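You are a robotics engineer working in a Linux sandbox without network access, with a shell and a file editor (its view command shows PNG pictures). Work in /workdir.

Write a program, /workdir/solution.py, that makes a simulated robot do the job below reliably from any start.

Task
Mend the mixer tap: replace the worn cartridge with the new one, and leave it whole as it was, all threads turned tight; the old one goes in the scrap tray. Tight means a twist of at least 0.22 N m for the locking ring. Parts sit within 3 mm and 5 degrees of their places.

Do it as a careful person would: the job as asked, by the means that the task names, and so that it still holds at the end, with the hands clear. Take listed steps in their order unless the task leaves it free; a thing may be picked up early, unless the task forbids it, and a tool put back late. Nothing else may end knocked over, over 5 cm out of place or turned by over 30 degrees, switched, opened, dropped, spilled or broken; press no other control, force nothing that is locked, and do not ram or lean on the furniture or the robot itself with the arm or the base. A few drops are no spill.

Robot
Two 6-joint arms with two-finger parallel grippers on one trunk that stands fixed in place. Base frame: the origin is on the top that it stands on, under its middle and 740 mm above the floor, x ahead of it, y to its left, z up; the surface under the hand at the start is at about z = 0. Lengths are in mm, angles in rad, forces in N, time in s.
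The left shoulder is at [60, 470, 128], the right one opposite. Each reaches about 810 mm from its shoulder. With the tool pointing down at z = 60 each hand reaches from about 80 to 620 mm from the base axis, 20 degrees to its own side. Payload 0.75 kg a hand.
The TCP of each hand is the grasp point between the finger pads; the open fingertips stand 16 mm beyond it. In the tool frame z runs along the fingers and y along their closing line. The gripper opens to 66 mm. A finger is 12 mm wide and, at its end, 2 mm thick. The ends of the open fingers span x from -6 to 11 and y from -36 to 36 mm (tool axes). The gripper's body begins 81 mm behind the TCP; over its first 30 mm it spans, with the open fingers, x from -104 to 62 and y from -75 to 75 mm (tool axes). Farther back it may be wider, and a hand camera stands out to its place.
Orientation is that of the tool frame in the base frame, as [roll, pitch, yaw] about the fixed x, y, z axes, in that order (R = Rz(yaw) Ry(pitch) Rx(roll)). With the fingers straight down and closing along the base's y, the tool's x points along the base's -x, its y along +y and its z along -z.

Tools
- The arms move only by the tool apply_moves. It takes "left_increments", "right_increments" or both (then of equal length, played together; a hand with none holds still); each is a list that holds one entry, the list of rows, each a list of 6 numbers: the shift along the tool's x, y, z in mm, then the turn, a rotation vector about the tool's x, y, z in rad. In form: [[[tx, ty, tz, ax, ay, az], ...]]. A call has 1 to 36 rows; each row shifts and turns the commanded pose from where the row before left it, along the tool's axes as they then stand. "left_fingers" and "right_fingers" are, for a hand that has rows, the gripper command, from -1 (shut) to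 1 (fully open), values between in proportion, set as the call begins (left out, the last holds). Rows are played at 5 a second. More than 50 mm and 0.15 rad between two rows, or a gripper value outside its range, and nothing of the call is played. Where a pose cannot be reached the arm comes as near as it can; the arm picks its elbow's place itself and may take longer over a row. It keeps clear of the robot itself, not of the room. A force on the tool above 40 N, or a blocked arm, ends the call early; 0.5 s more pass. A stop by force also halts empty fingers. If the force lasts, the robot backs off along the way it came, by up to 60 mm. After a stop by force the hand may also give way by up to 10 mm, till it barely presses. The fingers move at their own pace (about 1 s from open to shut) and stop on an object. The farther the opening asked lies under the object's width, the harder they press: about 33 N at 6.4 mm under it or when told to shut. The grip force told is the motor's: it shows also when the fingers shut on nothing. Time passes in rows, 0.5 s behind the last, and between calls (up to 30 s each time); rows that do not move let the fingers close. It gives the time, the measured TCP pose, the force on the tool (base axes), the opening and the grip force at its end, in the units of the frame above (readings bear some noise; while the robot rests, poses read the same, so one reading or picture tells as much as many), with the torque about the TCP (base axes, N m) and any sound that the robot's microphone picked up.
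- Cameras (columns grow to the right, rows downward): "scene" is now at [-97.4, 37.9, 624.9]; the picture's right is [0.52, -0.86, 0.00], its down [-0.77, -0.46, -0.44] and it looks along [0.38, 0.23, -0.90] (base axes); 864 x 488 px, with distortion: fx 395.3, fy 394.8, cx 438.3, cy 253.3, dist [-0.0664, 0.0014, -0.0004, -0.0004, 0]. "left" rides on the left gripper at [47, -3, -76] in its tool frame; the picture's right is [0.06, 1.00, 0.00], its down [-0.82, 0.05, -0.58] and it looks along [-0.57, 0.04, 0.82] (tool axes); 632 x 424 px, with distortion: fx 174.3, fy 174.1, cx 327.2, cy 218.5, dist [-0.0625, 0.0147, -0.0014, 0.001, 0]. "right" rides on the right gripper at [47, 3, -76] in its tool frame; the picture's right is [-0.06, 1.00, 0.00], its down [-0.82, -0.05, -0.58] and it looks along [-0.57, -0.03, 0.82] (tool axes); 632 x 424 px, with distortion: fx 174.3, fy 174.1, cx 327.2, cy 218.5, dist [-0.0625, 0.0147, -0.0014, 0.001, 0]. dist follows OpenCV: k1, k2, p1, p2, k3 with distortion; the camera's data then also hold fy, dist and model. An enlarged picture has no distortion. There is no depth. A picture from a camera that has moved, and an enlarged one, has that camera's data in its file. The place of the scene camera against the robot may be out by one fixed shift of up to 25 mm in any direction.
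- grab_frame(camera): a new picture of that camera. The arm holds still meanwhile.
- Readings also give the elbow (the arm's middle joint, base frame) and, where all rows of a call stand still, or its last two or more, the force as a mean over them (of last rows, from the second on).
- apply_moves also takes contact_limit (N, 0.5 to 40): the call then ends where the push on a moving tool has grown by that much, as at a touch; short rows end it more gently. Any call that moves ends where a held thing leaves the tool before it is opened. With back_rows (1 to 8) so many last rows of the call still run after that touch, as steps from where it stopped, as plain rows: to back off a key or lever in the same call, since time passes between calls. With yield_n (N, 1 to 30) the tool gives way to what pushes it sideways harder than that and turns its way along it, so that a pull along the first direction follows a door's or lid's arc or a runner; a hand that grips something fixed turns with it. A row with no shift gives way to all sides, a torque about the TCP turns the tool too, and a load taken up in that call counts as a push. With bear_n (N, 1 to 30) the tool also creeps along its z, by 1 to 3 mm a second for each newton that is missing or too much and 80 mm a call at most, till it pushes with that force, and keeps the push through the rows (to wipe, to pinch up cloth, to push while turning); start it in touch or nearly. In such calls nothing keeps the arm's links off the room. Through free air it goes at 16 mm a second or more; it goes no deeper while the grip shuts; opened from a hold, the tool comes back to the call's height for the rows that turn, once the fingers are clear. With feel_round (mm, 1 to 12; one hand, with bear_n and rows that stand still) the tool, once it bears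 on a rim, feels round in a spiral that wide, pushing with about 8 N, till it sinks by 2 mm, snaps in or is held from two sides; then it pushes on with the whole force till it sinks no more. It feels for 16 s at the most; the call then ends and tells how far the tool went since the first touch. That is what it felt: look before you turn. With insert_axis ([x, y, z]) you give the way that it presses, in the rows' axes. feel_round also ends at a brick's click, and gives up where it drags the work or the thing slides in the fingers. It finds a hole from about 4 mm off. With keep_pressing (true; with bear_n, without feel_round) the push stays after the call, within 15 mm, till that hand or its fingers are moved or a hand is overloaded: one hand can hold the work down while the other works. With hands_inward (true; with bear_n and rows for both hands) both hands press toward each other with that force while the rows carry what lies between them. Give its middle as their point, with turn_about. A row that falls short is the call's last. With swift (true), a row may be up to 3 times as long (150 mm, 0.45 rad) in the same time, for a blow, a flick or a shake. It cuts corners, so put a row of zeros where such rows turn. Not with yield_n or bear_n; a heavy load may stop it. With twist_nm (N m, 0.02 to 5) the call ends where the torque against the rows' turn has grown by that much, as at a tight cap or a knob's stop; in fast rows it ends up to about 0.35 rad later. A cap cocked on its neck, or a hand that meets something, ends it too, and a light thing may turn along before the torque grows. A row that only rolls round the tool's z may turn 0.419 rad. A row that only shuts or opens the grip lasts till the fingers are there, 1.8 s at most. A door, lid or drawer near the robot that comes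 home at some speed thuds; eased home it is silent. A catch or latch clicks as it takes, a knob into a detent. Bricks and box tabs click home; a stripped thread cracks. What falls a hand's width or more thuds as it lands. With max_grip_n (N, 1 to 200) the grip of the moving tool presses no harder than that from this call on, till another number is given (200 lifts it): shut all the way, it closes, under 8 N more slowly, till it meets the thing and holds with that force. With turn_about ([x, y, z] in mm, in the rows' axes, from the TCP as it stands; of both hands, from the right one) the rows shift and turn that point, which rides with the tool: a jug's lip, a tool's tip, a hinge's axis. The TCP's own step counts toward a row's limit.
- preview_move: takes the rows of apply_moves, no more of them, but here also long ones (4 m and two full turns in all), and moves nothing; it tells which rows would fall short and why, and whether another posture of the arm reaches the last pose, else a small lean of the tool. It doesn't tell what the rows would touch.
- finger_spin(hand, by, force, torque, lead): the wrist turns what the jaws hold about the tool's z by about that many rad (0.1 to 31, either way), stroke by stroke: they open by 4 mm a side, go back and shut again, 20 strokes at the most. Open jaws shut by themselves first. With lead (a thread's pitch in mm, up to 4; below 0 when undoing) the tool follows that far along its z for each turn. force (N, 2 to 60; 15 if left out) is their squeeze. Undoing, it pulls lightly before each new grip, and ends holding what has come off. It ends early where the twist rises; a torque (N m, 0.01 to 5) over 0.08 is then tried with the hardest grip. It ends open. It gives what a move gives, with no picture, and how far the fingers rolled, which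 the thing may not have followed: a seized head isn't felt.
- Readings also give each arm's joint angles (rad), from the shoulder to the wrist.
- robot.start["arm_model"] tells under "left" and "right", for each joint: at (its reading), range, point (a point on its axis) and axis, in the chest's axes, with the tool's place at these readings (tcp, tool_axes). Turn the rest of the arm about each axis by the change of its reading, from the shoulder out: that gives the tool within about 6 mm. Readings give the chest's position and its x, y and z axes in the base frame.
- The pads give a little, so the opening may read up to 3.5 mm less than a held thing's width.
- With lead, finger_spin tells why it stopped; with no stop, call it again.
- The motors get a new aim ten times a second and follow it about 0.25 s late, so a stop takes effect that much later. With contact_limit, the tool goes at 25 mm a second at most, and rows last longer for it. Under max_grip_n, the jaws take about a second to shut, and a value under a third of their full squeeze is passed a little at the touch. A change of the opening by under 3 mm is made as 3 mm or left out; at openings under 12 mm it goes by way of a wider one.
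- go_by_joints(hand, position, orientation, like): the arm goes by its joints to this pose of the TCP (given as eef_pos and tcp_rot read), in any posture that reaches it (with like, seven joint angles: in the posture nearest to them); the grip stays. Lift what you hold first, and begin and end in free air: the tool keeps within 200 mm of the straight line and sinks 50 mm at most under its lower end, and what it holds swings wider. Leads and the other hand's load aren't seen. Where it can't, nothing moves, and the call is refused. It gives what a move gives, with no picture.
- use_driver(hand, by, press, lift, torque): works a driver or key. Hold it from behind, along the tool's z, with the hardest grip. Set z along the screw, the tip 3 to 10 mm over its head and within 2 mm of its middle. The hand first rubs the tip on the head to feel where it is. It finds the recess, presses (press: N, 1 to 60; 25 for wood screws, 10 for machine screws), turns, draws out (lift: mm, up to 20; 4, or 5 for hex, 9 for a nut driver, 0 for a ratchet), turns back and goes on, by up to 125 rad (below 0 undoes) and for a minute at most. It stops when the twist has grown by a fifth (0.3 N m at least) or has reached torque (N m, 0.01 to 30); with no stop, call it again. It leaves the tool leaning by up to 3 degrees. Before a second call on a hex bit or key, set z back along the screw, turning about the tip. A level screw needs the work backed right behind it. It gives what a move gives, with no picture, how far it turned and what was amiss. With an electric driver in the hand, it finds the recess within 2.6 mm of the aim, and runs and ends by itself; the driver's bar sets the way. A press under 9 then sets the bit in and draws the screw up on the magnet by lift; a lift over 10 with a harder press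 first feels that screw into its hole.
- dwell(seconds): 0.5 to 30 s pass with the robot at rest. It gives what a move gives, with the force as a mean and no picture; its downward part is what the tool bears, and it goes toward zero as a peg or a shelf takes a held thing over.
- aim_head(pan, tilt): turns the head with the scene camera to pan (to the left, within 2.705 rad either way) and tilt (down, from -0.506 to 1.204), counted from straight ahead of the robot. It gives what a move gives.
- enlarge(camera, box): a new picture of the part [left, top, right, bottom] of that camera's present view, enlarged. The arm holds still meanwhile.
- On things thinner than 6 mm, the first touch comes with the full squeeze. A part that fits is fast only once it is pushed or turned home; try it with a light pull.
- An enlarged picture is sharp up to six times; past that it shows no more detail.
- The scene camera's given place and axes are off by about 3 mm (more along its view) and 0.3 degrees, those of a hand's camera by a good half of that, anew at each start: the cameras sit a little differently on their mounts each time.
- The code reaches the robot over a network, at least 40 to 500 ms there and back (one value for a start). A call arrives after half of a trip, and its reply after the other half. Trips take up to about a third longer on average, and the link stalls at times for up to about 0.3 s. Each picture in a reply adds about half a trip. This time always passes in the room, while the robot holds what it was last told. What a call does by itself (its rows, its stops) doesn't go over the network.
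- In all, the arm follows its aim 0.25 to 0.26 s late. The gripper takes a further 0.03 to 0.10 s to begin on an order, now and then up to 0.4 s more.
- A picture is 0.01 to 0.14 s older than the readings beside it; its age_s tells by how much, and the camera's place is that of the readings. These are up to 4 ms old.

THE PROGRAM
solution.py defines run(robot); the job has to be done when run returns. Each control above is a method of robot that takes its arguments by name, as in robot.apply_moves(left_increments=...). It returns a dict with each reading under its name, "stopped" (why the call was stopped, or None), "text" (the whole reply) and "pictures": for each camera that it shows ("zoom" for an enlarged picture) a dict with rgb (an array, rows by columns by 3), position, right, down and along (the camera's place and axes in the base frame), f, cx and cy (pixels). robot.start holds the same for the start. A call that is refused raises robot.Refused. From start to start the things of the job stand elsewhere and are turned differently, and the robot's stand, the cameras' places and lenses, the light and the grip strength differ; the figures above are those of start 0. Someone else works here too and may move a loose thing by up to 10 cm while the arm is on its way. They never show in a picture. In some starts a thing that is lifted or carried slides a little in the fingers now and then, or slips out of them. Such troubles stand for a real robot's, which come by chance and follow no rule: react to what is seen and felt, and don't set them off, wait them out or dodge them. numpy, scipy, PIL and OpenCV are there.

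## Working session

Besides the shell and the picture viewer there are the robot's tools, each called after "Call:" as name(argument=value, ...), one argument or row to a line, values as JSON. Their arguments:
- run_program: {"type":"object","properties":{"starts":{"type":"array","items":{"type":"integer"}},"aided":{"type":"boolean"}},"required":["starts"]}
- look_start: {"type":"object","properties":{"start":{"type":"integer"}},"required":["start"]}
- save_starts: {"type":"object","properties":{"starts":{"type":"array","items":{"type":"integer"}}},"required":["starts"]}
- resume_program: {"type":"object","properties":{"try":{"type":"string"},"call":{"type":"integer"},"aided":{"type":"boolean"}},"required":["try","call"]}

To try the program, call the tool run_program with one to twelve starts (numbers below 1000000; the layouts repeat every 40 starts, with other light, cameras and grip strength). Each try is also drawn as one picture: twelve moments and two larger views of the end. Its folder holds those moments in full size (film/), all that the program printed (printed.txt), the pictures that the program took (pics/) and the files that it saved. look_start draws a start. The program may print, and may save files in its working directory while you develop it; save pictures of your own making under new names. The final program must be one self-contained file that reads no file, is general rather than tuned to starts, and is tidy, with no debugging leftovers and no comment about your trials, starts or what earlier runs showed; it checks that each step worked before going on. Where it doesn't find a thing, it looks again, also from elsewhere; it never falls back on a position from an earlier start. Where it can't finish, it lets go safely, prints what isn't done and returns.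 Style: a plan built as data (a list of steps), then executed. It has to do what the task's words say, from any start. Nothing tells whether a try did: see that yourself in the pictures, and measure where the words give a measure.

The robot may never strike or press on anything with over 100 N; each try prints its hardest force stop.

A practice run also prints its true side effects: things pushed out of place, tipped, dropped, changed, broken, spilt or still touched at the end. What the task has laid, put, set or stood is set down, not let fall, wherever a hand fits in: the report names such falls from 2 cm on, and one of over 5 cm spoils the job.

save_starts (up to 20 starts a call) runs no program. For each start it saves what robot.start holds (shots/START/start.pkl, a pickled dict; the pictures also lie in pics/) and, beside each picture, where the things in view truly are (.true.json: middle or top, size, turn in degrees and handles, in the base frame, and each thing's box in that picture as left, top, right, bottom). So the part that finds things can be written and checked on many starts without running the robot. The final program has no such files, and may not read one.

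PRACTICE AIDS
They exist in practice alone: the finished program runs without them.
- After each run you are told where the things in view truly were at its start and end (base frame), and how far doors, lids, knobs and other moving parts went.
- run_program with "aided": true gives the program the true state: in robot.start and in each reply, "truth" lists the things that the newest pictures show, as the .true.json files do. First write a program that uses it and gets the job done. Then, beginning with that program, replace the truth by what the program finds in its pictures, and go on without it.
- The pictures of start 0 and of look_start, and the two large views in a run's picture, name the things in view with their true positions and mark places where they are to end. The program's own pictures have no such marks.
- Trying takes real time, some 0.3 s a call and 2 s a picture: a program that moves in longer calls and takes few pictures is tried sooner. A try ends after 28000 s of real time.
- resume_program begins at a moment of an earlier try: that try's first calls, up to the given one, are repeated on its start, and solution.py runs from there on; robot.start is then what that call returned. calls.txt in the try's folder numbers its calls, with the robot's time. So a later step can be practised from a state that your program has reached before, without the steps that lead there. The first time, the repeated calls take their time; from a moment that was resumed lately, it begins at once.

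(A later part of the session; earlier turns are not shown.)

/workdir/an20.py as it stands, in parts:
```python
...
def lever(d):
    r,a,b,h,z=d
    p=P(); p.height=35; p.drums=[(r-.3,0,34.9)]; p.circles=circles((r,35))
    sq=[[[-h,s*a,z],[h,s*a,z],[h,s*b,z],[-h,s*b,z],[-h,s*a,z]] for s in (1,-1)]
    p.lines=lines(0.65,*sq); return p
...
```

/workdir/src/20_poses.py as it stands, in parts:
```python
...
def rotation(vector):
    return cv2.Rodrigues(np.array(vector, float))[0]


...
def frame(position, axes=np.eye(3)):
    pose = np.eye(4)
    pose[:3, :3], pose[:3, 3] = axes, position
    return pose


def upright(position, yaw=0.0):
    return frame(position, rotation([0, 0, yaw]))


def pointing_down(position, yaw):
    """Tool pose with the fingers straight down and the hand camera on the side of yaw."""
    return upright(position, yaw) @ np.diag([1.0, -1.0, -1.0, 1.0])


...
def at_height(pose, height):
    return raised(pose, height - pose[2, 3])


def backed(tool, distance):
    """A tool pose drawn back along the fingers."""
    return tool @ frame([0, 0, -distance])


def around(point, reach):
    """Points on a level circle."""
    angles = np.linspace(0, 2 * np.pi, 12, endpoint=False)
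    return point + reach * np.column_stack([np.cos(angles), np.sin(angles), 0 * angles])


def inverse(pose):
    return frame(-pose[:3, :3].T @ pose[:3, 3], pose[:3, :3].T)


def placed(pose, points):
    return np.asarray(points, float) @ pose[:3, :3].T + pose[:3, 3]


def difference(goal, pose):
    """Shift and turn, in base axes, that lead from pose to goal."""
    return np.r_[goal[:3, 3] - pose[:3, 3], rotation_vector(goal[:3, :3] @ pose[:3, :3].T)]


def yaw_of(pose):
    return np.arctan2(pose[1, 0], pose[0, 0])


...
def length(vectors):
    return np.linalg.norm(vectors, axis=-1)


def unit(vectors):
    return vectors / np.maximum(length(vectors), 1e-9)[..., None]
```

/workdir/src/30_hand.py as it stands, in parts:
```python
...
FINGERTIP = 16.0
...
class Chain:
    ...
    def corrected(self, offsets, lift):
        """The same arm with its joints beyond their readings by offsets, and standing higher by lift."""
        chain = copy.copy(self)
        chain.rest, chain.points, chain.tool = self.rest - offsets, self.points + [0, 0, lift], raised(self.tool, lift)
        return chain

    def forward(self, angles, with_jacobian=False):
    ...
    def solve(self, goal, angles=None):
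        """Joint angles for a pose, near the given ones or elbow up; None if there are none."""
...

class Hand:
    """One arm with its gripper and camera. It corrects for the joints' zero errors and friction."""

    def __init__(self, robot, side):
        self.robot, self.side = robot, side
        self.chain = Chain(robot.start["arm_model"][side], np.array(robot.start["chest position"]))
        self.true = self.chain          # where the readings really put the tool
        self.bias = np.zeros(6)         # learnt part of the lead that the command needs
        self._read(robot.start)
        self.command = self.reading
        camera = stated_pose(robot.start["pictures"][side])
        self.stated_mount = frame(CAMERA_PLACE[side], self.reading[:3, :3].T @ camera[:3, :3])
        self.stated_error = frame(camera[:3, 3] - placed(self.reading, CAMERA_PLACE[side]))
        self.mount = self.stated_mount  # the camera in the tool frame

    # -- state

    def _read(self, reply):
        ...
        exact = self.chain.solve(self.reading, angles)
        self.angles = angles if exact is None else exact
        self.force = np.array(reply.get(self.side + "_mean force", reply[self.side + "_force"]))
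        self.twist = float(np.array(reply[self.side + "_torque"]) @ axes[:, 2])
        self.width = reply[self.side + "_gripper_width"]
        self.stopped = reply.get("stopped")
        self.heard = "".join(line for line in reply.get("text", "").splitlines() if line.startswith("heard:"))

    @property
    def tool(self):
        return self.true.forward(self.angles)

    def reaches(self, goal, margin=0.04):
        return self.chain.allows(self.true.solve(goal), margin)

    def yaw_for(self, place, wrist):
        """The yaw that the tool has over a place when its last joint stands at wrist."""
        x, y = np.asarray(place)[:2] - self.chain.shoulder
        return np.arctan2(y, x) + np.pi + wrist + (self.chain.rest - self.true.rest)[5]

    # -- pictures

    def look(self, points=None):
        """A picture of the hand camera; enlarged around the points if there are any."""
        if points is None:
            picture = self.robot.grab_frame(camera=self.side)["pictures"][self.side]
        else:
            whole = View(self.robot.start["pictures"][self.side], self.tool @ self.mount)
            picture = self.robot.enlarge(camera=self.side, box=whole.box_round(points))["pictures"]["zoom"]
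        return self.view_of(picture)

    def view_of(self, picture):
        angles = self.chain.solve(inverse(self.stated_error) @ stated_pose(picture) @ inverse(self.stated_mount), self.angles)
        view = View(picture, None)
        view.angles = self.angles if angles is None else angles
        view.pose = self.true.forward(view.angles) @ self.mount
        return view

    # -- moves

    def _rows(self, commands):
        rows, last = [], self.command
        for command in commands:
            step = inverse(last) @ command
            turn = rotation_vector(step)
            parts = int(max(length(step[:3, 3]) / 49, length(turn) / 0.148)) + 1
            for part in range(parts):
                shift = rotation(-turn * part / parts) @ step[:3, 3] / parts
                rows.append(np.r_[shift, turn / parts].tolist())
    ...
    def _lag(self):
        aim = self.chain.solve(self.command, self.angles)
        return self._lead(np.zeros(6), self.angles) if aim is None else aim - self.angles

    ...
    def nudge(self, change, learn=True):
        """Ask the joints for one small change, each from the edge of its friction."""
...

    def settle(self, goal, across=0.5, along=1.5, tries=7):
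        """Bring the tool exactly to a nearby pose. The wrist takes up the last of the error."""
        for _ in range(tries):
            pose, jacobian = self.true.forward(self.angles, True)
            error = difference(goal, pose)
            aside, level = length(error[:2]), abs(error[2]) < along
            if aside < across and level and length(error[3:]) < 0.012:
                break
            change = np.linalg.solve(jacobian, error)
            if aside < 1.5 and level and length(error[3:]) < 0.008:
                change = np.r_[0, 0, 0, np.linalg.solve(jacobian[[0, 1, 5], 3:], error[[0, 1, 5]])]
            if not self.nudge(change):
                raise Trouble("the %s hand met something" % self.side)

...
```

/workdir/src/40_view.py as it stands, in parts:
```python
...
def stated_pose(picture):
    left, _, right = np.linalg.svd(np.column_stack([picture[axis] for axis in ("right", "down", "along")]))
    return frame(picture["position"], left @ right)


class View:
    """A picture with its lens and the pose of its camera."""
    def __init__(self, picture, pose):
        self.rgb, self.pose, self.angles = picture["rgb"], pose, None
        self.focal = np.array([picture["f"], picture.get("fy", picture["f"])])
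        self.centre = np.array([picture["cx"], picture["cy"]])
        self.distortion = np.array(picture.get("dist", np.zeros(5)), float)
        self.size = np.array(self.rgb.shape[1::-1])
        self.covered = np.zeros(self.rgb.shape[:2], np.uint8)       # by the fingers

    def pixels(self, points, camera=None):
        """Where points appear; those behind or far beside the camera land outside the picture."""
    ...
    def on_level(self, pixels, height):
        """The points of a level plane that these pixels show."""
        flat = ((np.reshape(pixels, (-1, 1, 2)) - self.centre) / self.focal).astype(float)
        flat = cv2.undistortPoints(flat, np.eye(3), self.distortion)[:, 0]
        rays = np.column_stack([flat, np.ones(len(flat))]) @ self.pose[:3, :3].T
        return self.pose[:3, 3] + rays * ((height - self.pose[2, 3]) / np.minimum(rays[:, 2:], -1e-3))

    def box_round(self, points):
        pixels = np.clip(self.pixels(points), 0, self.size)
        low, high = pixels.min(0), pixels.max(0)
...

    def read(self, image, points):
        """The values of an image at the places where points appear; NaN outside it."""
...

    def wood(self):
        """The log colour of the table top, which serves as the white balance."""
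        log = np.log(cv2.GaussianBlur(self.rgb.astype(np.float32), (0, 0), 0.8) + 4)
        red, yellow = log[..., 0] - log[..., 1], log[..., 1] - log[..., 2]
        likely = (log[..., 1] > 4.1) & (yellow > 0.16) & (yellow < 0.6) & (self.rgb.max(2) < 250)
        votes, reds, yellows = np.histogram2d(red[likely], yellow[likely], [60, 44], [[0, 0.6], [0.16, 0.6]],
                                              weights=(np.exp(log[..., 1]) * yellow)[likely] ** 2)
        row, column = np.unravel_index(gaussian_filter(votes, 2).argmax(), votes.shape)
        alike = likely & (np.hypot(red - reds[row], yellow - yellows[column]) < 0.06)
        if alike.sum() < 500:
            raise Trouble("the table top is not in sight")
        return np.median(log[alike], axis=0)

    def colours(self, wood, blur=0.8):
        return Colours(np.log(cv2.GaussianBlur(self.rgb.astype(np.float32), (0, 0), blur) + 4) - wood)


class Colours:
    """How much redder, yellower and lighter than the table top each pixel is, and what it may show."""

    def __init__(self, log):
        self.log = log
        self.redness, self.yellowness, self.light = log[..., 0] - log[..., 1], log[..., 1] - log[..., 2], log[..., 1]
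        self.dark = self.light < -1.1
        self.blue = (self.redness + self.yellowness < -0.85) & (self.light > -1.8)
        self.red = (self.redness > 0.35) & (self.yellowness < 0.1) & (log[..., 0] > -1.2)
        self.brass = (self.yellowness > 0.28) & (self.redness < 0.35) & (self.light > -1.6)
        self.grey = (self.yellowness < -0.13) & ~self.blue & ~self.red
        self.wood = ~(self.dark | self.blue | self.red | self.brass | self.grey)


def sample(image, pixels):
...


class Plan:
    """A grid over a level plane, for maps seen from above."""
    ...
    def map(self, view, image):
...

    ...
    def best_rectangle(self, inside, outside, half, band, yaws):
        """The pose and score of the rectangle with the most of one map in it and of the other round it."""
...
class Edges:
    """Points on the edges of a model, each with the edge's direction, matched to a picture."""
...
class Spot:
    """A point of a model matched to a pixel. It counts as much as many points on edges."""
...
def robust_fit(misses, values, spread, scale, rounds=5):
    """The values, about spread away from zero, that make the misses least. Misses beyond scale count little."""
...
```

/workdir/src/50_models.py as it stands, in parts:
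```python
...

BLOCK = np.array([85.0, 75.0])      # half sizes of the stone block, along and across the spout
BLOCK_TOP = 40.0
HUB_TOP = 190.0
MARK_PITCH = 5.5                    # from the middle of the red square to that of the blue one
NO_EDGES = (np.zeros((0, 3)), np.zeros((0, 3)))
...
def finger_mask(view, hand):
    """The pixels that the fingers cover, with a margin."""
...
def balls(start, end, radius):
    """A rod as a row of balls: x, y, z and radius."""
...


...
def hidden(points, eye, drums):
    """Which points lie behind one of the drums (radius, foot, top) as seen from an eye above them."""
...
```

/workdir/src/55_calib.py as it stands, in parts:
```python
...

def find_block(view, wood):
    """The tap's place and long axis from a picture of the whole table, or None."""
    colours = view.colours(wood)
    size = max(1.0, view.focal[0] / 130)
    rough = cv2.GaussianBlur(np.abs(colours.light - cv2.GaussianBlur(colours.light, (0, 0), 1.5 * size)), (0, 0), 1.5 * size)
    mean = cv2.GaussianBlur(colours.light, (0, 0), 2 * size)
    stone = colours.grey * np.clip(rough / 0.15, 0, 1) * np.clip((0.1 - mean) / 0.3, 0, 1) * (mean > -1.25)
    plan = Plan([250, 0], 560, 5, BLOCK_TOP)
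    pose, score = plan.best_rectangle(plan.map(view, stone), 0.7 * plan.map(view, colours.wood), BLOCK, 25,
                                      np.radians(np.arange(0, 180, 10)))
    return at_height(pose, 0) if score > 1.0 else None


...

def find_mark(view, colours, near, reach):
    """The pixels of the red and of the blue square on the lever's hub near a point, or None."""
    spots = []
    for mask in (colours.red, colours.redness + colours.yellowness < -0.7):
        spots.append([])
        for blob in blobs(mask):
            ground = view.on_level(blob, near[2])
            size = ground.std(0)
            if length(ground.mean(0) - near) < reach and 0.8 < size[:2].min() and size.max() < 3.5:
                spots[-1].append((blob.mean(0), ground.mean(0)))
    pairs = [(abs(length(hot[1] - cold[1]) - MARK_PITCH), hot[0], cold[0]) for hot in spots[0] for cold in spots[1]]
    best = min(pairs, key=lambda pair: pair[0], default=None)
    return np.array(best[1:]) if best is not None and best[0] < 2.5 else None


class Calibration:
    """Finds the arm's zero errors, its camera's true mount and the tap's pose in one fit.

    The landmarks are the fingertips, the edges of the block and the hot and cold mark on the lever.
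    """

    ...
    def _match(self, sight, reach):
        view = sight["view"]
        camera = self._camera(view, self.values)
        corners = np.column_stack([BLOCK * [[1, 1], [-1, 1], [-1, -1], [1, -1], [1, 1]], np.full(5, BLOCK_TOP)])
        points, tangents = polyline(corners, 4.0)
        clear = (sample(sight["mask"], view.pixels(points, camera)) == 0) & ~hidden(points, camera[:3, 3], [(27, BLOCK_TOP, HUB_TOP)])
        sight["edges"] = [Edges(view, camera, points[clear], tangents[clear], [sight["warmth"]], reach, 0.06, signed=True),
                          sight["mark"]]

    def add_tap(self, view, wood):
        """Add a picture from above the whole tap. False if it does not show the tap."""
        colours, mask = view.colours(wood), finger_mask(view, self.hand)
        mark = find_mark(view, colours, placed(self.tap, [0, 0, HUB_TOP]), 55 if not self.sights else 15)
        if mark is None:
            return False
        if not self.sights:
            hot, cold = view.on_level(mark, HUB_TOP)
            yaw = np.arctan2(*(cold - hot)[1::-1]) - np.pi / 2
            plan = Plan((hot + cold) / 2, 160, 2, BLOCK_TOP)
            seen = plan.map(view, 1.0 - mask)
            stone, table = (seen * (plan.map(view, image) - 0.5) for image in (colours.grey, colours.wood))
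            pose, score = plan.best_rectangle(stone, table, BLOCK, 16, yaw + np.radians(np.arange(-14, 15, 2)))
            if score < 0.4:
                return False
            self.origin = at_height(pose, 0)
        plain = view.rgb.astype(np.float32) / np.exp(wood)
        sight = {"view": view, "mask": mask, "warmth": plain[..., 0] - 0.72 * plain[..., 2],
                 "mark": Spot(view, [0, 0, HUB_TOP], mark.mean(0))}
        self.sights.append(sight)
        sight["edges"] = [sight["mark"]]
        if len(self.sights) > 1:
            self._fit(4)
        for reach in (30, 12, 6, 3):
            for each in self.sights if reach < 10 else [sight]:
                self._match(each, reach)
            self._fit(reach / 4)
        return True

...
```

```bash
cd /workdir && cp -r src src_v1 && python3 - <<'E'
import re
def edit(path, *pairs):
    s=open(path).read()
    for a,b in pairs:
        assert s.count(a)==1,(path,a,s.count(a)); s=s.replace(a,b)
    open(path,'w').write(s)

# ---- cameras
edit('src/30_hand.py',
('''class Hand:
    """One arm with its gripper and camera. It corrects for the joints' zero errors and friction."""

    def __init__(self, robot, side):
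        self.robot, self.side = robot, side
''','''class Eye:
    """One of the robot's cameras."""

    def __init__(self, robot, side):
        self.robot, self.side = robot, side
        self.wood = None                # the table top's colour in this camera

    def look(self, points=None):
        """A new picture; enlarged around the points if there are any."""
        if points is None:
            view = self.view_of(self.robot.grab_frame(camera=self.side)["pictures"][self.side])
            self.wood = view.table_colour() if self.wood is None else self.wood
        else:
            if self.wood is None:
                self.look()
            box = View(self.robot.start["pictures"][self.side], self.camera).box_round(points)
            view = self.view_of(self.robot.enlarge(camera=self.side, box=box)["pictures"]["zoom"])
        view.colours = Colours(view.rgb, self.wood)
        return view


class Head(Eye):
    """The scene camera."""

    def __init__(self, robot):
        super().__init__(robot, "scene")
        self.shift = np.zeros(3)        # of its true place from the stated one
        self.stated = stated_pose(robot.start["pictures"]["scene"])

    @property
    def camera(self):
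        return frame(self.shift) @ self.stated

    def view_of(self, picture):
        self.stated = stated_pose(picture)
        return View(picture, self.camera)

    def aim(self, pan, tilt):
        self.robot.aim_head(pan=pan, tilt=tilt)
        return self.look()


class Hand(Eye):
    """One arm with its gripper and camera. It corrects for the joints' zero errors and friction."""

    def __init__(self, robot, side):
        super().__init__(robot, side)
'''),
('''        self.mount = self.stated_mount  # the camera in the tool frame
''','''        self.mount = self.stated_mount  # the camera in the tool frame
        self.home = self.reading
        self.part = self.held = None    # what it carries, and its pose in the tool frame
'''),
('''    def look(self, points=None):
        """A picture of the hand camera; enlarged around the points if there are any."""
        if points is None:
            picture = self.robot.grab_frame(camera=self.side)["pictures"][self.side]
        else:
            whole = View(self.robot.start["pictures"][self.side], self.tool @ self.mount)
            picture = self.robot.enlarge(camera=self.side, box=whole.box_round(points))["pictures"]["zoom"]
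        return self.view_of(picture)
''','''    @property
    def camera(self):
        return self.tool @ self.mount
'''),
('''        view.pose = self.true.forward(view.angles) @ self.mount
        return view
''','''        view.pose = self.true.forward(view.angles) @ self.mount
        view.covered = finger_mask(view, self)
        return view

    def level_by(self, seen):
        """Correct the zero errors of the wrist by a thing on the table that was seen at this pose."""
        tool, jacobian = self.true.forward(self.angles, True)
        offsets = np.linalg.solve(jacobian[3:5, 3:5], np.cross(seen[:3, 2], [0, 0, 1])[:2])
        turned = self.true.corrected(np.r_[0, 0, 0, offsets, 0], 0)
        seen = turned.forward(self.angles) @ inverse(tool) @ seen
        self.true = turned.corrected(np.zeros(6), -seen[2, 3])
        return at_height(seen, 0)
'''),
('''    def settle(self, goal, across=0.5, along=1.5, tries=7):
        """Bring the tool exactly to a nearby pose. The wrist takes up the last of the error."""
        for _ in range(tries):
            pose, jacobian = self.true.forward(self.angles, True)
            error = difference(goal, pose)
            aside, level = length(error[:2]), abs(error[2]) < along
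            if aside < across and level and length(error[3:]) < 0.012:
                break
            change = np.linalg.solve(jacobian, error)
            if aside < 1.5 and level and length(error[3:]) < 0.008:
                change = np.r_[0, 0, 0, np.linalg.solve(jacobian[[0, 1, 5], 3:], error[[0, 1, 5]])]
            if not self.nudge(change):
''','''    def settle(self, goal, across=0.5, along=1.5, tries=8):
        """Bring the fingertips, or the foot of what they carry, exactly to a nearby pose of the tool.

        The wrist, which moves more finely than the arm, takes up the last of the error.
        """
        tip = frame([0, 0, 8] if self.part is None else self.held[:3, 3])
        for _ in range(tries):
            pose, jacobian = self.true.forward(self.angles, True)
            jacobian[:3] += np.cross(jacobian[3:].T, pose[:3, :3] @ tip[:3, 3]).T
            error = difference(goal @ tip, pose @ tip)
            level = abs(error[2]) < along
            if level and length(error[:2]) < across and length(error[3:]) < 0.015:
                break
            change = np.r_[0, 0, 0, np.linalg.solve(jacobian[[0, 1, 5], 3:], error[[0, 1, 5]])]
            if not level or length((error - jacobian @ change)[3:]) > 0.012:
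                change = np.linalg.solve(jacobian, error)
            if not self.nudge(change):
'''),
('''    @property
    def wind_up(self):
        """How far the last joint is held back from turning clockwise."""
        return -self._lag()[5]

''',''))

edit('src/40_view.py',
("        self.covered = np.zeros(self.rgb.shape[:2], np.uint8)       # by the fingers\n",
 "        self.covered = np.zeros(self.rgb.shape[:2], np.uint8)       # by the fingers\n        self.colours = None\n"),
('''    def wood(self):
        """The log colour of the table top, which serves as the white balance."""
        log = np.log(cv2.GaussianBlur(self.rgb.astype(np.float32), (0, 0), 0.8) + 4)
''','''    def table_colour(self):
        """The log colour of the table top, which serves as the white balance."""
        log = log_colour(self.rgb)
'''),
('''
    def colours(self, wood, blur=0.8):
        return Colours(np.log(cv2.GaussianBlur(self.rgb.astype(np.float32), (0, 0), blur) + 4) - wood)
''','''

def log_colour(rgb):
    return np.log(cv2.GaussianBlur(rgb.astype(np.float32), (0, 0), 0.8) + 4)
'''),
('''    def __init__(self, log):
        self.log = log
''','''    def __init__(self, rgb, wood):
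        log = log_colour(rgb) - wood
        self.warmth = rgb.astype(np.float32) / np.exp(wood) @ [1, 0, -0.72]
'''),
("        self.red = (self","        self.not_blue = ~self.blue\n        self.red = (self"))

edit('src/50_models.py',
('BLOCK = np.array([85.0, 75.0])      # half','BLOCK = np.array([84.1, 74.1])      # half'),
('HUB_TOP = 190.0\n','HUB_TOP = 191.0                     # with the hot and cold mark on it\n'),
('MARK_PITCH = 5.5 ','MARK_PITCH = 5.3 '))

edit('src/55_calib.py',
('def find_block(view, wood):','def find_block(view):'),
('    colours = view.colours(wood)\n    size','    colours = view.colours\n    size'),
('def find_mark(view, colours, near, reach):','def find_mark(view, near, reach):'),
('''    spots = []
    for mask in''','''    colours, spots = view.colours, []
    for mask in'''),
('''    return np.array(best[1:]) if best is not None and best[0] < 2.5 else None
''','''    return np.array(best[1:]) if best is not None and best[0] < 2.5 else None


def mark_pose(view, mark, height):
    """The pose of the mark, with x along the lever."""
    hot, cold = view.on_level(mark, height)
    return upright((hot + cold) / 2, np.arctan2(*(cold - hot)[1::-1]) - np.pi / 2)
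'''),
('sample(sight["mask"], view','sample(view.covered, view'),
('[sight["warmth"]]','[view.colours.warmth]'),
('def add_tap(self, view, wood):','def add_tap(self, view):'),
('''        colours, mask = view.colours(wood), finger_mask(view, self.hand)
        mark = find_mark(view, colours, placed''','''        mark = find_mark(view, placed'''),
('''            hot, cold = view.on_level(mark, HUB_TOP)
            yaw = np.arctan2(*(cold - hot)[1::-1]) - np.pi / 2
            plan = Plan((hot + cold) / 2, 160, 2, BLOCK_TOP)
            seen = plan.map(view, 1.0 - mask)
            stone, table = (seen * (plan.map(view, image) - 0.5) for image in (colours.grey, colours.wood))
            pose, score = plan.best_rectangle(stone, table, BLOCK, 16, yaw + np''','''            lever = mark_pose(view, mark, HUB_TOP)
            plan = Plan(lever[:3, 3], 160, 2, BLOCK_TOP)
            seen = plan.map(view, 1.0 - view.covered)
            stone, table = (seen * (plan.map(view, image) - 0.5) for image in (view.colours.grey, view.colours.wood))
            pose, score = plan.best_rectangle(stone, table, BLOCK, 16, yaw_of(lever) + np'''),
('''        plain = view.rgb.astype(np.float32) / np.exp(wood)
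        sight = {"view": view, "mask": mask, "warmth": plain[..., 0] - 0.72 * plain[..., 2],
                 "mark": Spot(view, [0, 0, HUB_TOP], mark.mean(0))}
''','''        sight = {"view": view, "mark": Spot(view, [0, 0, HUB_TOP], mark.mean(0))}
'''))
E
cat > src/57_parts.py <<'E'
# ---------------------------------------------------------------- the parts

class Part:
    """A part of the tap: where it sits, how it looks and how it is held.

    drums are its solid pieces, circles and lines its edges, and faces points on it with the colour they have.
    """

    tilts = [0.0]
    grip_yaws = np.radians(np.arange(0, 360, 15))
    lines = NO_EDGES

    def __init__(self, name):
        self.name = name
        self.balls = balls([0, 0, self.radius / 2], [0, 0, max(self.height - self.radius, self.radius / 2)], self.radius + 2)

    def grip_at(self, pose, yaw, tilt=0.0):
        """The tool's pose for holding the part where it stands; yaw is counted from the part's own."""
        return pose @ pointing_down([0, 0, self.grip], yaw) @ frame([0, 0, 0], rotation([0, tilt, 0]))

    def above(self, grip, gap):
        """The tool drawn back from a grip till the fingertips are that far over the part."""
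        return backed(grip, self.height - self.grip + FINGERTIP + gap)

    def bounds(self, pose, margin):
        """Points round the part, for enlarging a picture."""
        return placed(pose, np.vstack([around([0, 0, z], radius + margin) for radius, *ends in self.drums for z in ends]))


class Lever(Part):
    seat, height, radius = 155, 45, 22.5
    grip, width, opening, grip_yaws = 20, 43.5, 64, [np.pi, 0]
    drums = [(20.3, 0, 34.9)]
    circles = circles((20.6, 35))
    lines = lines(0.65, *([[x, side * y, 36.1] for x, y in [(-3.05, 0.3), (3.05, 0.3), (3.05, 5), (-3.05, 5), (-3.05, 0.3)]]
                          for side in (1, -1)))
    faces = {"grey": [(10, 35), (17, 35)]}

    def __init__(self, name):
        super().__init__(name)
        self.balls = np.vstack([self.balls, balls([20, 0, 32], [92, 0, 40], 11)])


class Ring(Part):
    seat, height, radius = 129, 25, 26.6
    grip, width, opening = 19.5, 52, 66
    drums = [(26.3, 0, 22.6)]
    circles = circles((26.6, 0), (26.6, 22.7), (24.1, 25.2), (12.5, 25.2))
    faces = {"brass": [(18, 25.2), (25.4, 24), (26.6, 12)]}


class Cartridge(Part):
    seat, height, radius = 112, 68, 20.5
    grip, width, opening, tilts = 57.5, 20.5, 40, [0.0, 0.17, -0.17, 0.34, -0.34]
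    drums = [(17.2, 0, 37.5), (10.7, 37.5, 49.5), (4.7, 49.5, 66.9)]
    circles = circles((17.5, 13), (17.5, 37.6), (11.06, 38.65), (11.06, 49.55), (4.9, 50.65), (4.9, 67))
    lines = lines(0.6, *([[x, side * y, 28.55] for x, y in [(-3.5, 17.4), (-3.5, 20.75), (3.5, 20.75), (3.5, 17.4)]]
                         for side in (1, -1)))

    def __init__(self, name, colour):
        super().__init__(name)
        self.faces = {colour: [(14.3, 38.7)], "brass": [(4.9, 56), (4.9, 62), (2, 68)]}


LEVER, RING = Lever("lever"), Ring("locking ring")
WORN, NEW = Cartridge("worn cartridge", "not_blue"), Cartridge("new cartridge", "blue")


E
cat > src/58_match.py <<'E'
# ---------------------------------------------------------------- finding parts in pictures

def nudged(pose, values):
    """A pose shifted and turned along its own axes."""
    return pose @ frame(values[:3], rotation(values[3:]))


def span(reach, step):
    return np.arange(-int(reach / step), int(reach / step) + 1) * step


def shifts(*axes):
    """The poses that shift by every combination of these values for x, y and z."""
    steps = np.stack(np.meshgrid(*axes), -1).reshape(-1, 3)
    poses = np.tile(np.eye(4), (len(steps), 1, 1))
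    poses[:, :3, 3] = steps
    return poses


class Match:
    """Lays the outline of a part over a picture."""

    def __init__(self, view, part):
        self.view, self.part = view, part
        log = np.log(view.rgb.astype(np.float32) + 12)
        self.channels = [log[..., 1], 1.5 * (log[..., 0] - log[..., 1]), 1.5 * (log[..., 1] - log[..., 2])]

    def grain(self, pose):
        """The size of a pixel at the part."""
        return length(placed(pose, [0, 0, self.part.height / 2]) - self.view.pose[:3, 3]) / self.view.focal[0]

    def _facing(self, pose, edges):
        """Those of the points, with their directions, that the part itself does not hide."""
        clear = ~hidden(edges[0], (inverse(pose) @ self.view.pose)[:3, 3], self.part.drums)
        return edges[0][clear], edges[1][clear]

    def _visible(self, pose, edges):
        points, tangents = self._facing(pose, edges)
        clear = self.view.read(self.view.covered, placed(pose, points)) == 0
        return points[clear], tangents[clear]

    def _steps(self, blur):
        """The squares and the product of the picture's slopes along its rows and columns."""
        smooth = [cv2.GaussianBlur(channel, (0, 0), blur) for channel in self.channels]
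        down, right = np.array([np.gradient(channel) for channel in smooth]).transpose(1, 0, 2, 3) * 2.5 * blur
        steps = np.dstack([(right * right).sum(0), (right * down).sum(0), (down * down).sum(0)])
        steps[self.view.covered > 0] = steps[[0, -1]] = steps[:, [0, -1]] = 0
        return steps

    def _worth(self, steps, points, tangents):
        """For each point, from -1 to 1, how well the picture shows an edge that runs its way."""
        pixels = self.view.pixels(points)
        x, y = np.moveaxis(unit(self.view.pixels(points + 0.1 * tangents) - pixels), -1, 0)
        column, row = np.moveaxis(np.clip(pixels.round().astype(int), 0, self.view.size - 1), -1, 0)
        xx, xy, yy = np.moveaxis(steps[row, column], -1, 0)
        across, along = np.sqrt(np.abs([xx * y * y - 2 * xy * x * y + yy * x * x, xx * x * x + 2 * xy * x * y + yy * y * y]))
        return (across - along) / (across + along + 0.15)

    def roundness(self, pose, poses, step):
        """How well the round edges fit at each of these poses, which lie near pose and about step apart."""
        points, tangents = (values[::3] for values in self._facing(pose, self.part.circles))
        steps = self._steps(max(1.0, 0.5 * step / self.grain(pose)))
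        return np.concatenate([self._worth(steps, each_placed(batch, points), tangents @ batch[:, :3, :3].swapaxes(1, 2)).mean(1)
                               for batch in np.array_split(poses, len(poses) // 2000 + 1)])

    def likeness(self, pose, poses):
        """For each of these poses near pose, the share of the part's least fitting face that has its colour."""
        shares = []
        for colour, sizes in self.part.faces.items():
            points = self._facing(pose, circles(*sizes))[0][::4]
            shares.append(np.nan_to_num(self.view.read(getattr(self.view.colours, colour), each_placed(poses, points))).mean(1))
        return np.min(shares, axis=0)

    def best_of(self, pose, poses, step):
        return poses[self.roundness(pose, poses, step).argmax()]

    def best_turn(self, pose, reach):
        """The pose turned about its axis so that the straight edges fit best."""
        steps, best = self._steps(max(1.0, 0.25 / self.grain(pose))), (-np.inf, pose)
        for yaw in span(reach, 0.02) if len(self.part.lines[0]) else []:
            turned = pose @ upright([0, 0, 0], yaw)
            points, tangents = self._visible(turned, self.part.lines)
            worth = self._worth(steps, placed(turned, points), tangents @ turned[:3, :3].T).sum() / np.sqrt(len(points) + 10)
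            best = max(best, (worth, turned), key=lambda option: option[0])
        return best[1]

    def refine(self, pose, spread):
        """The pose that fits best, about spread away along the part's axes; None if it does not explain the picture."""
        def misses(values):
            return edges.misses(inverse(nudged(pose, values)) @ self.view.pose)

        values = np.zeros(6)
        outline = [np.vstack(both) for both in zip(self.part.circles, self.part.lines)]
        for reach in np.maximum(np.array([1.0, 0.6, 0.4]) / self.grain(pose), 2).round():
            points, tangents = self._visible(nudged(pose, values), outline)
            if len(points) < 50:
                return None
            edges = Edges(self.view, inverse(nudged(pose, values)) @ self.view.pose, points, tangents, self.channels, reach, 0.06)
            values = robust_fit(misses, values, np.array(spread, float), reach / 3)
        self.share = np.sum(np.abs(misses(values)) < max(1.0, 0.25 / self.grain(pose))) / len(points)
        pose = nudged(pose, values)
        return pose if self.share > 0.58 and self.likeness(pose, pose[None])[0] > 0.3 else None

    def candidates(self, near, reach, count):
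        """The places within reach of a pose that look most like the part standing there."""
        step = max(2.5, 2 * self.grain(near))
        poses = shifts(span(reach, step), span(reach, step), [0]) @ near
        scores = self.likeness(near, poses) + 1.5 * self.roundness(near, poses, step)
        for _ in range(count):
            best = poses[scores.argmax()]
            scores[length(poses[:, :3, 3] - best[:3, 3]) < 25] = -np.inf
            yield best

    def _by_mark(self, pose, reach):
        top = placed(pose, [0, 0, HUB_TOP - LEVER.seat])
        mark = find_mark(self.view, top, reach)
        if mark is None:
            return None
        seen = mark_pose(self.view, mark, top[2])
        return frame(seen[:3, 3] - top) @ pose @ upright([0, 0, 0], yaw_of(seen) - yaw_of(pose))

    def standing(self, pose, reach, rise, lean=0.01):
        """The part's pose if it stands upright within reach of this one and within rise of its height."""
        if self.part is LEVER:
            pose, reach = self._by_mark(pose, reach + 15), 1
        if pose is None:
            return None
        ray = placed(pose, [0, 0, self.part.height * 0.7]) - self.view.pose[:3, 3]
        for step, aside, up in ((1.5, reach, rise), (0.5, 1.5, 3)):
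            poses = shifts(span(aside, step), span(aside, step), span(up, 2 * step))
            poses[:, :2, 3] += poses[:, 2:3, 3] * ray[:2] / ray[2]
            pose = self.best_of(pose, poses @ pose, step)
        if self.part is not LEVER:
            pose = self.best_turn(pose, np.pi / 2)
        return self.refine(pose, [3, 3, 3, lean, lean, 0.1])

    def in_fingers(self, tool, held):
        """The part's pose if the fingers hold it about like this; it may have slid and swung between them."""
        pads = tool @ frame([0, 0, 8])
        for step, slide, aside, swing in ((1.5, 12, 1.5, 0.36), (0.5, 1.5, 1, 0.04)):
            swings = [frame([0, 0, 0], rotation([0, angle, 0])) for angle in span(swing, 0.04 * step)]
            moves = shifts(span(slide, step), span(aside, step), span(slide, step))[:, None] @ np.array(swings)
            pose = self.best_of(tool @ held, pads @ moves.reshape(-1, 4, 4) @ inverse(pads) @ tool @ held, step)
            held = inverse(tool) @ pose
        return self.refine(self.best_turn(pose, 0.3), [3, 3, 3, 0.03, 0.03, 0.1])


E
python3 - <<'E'
p='/workdir/src/20_poses.py'; s=open(p).read()
s=s.replace('''def difference(goal''','''def each_placed(poses, points):
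    return points @ poses[:, :3, :3].swapaxes(1, 2) + poses[:, None, :3, 3]


def difference(goal''').replace("return point + reach","return np.asarray(point) + reach")
open(p,'w').write(s)
E
```

```text
(no output)
```

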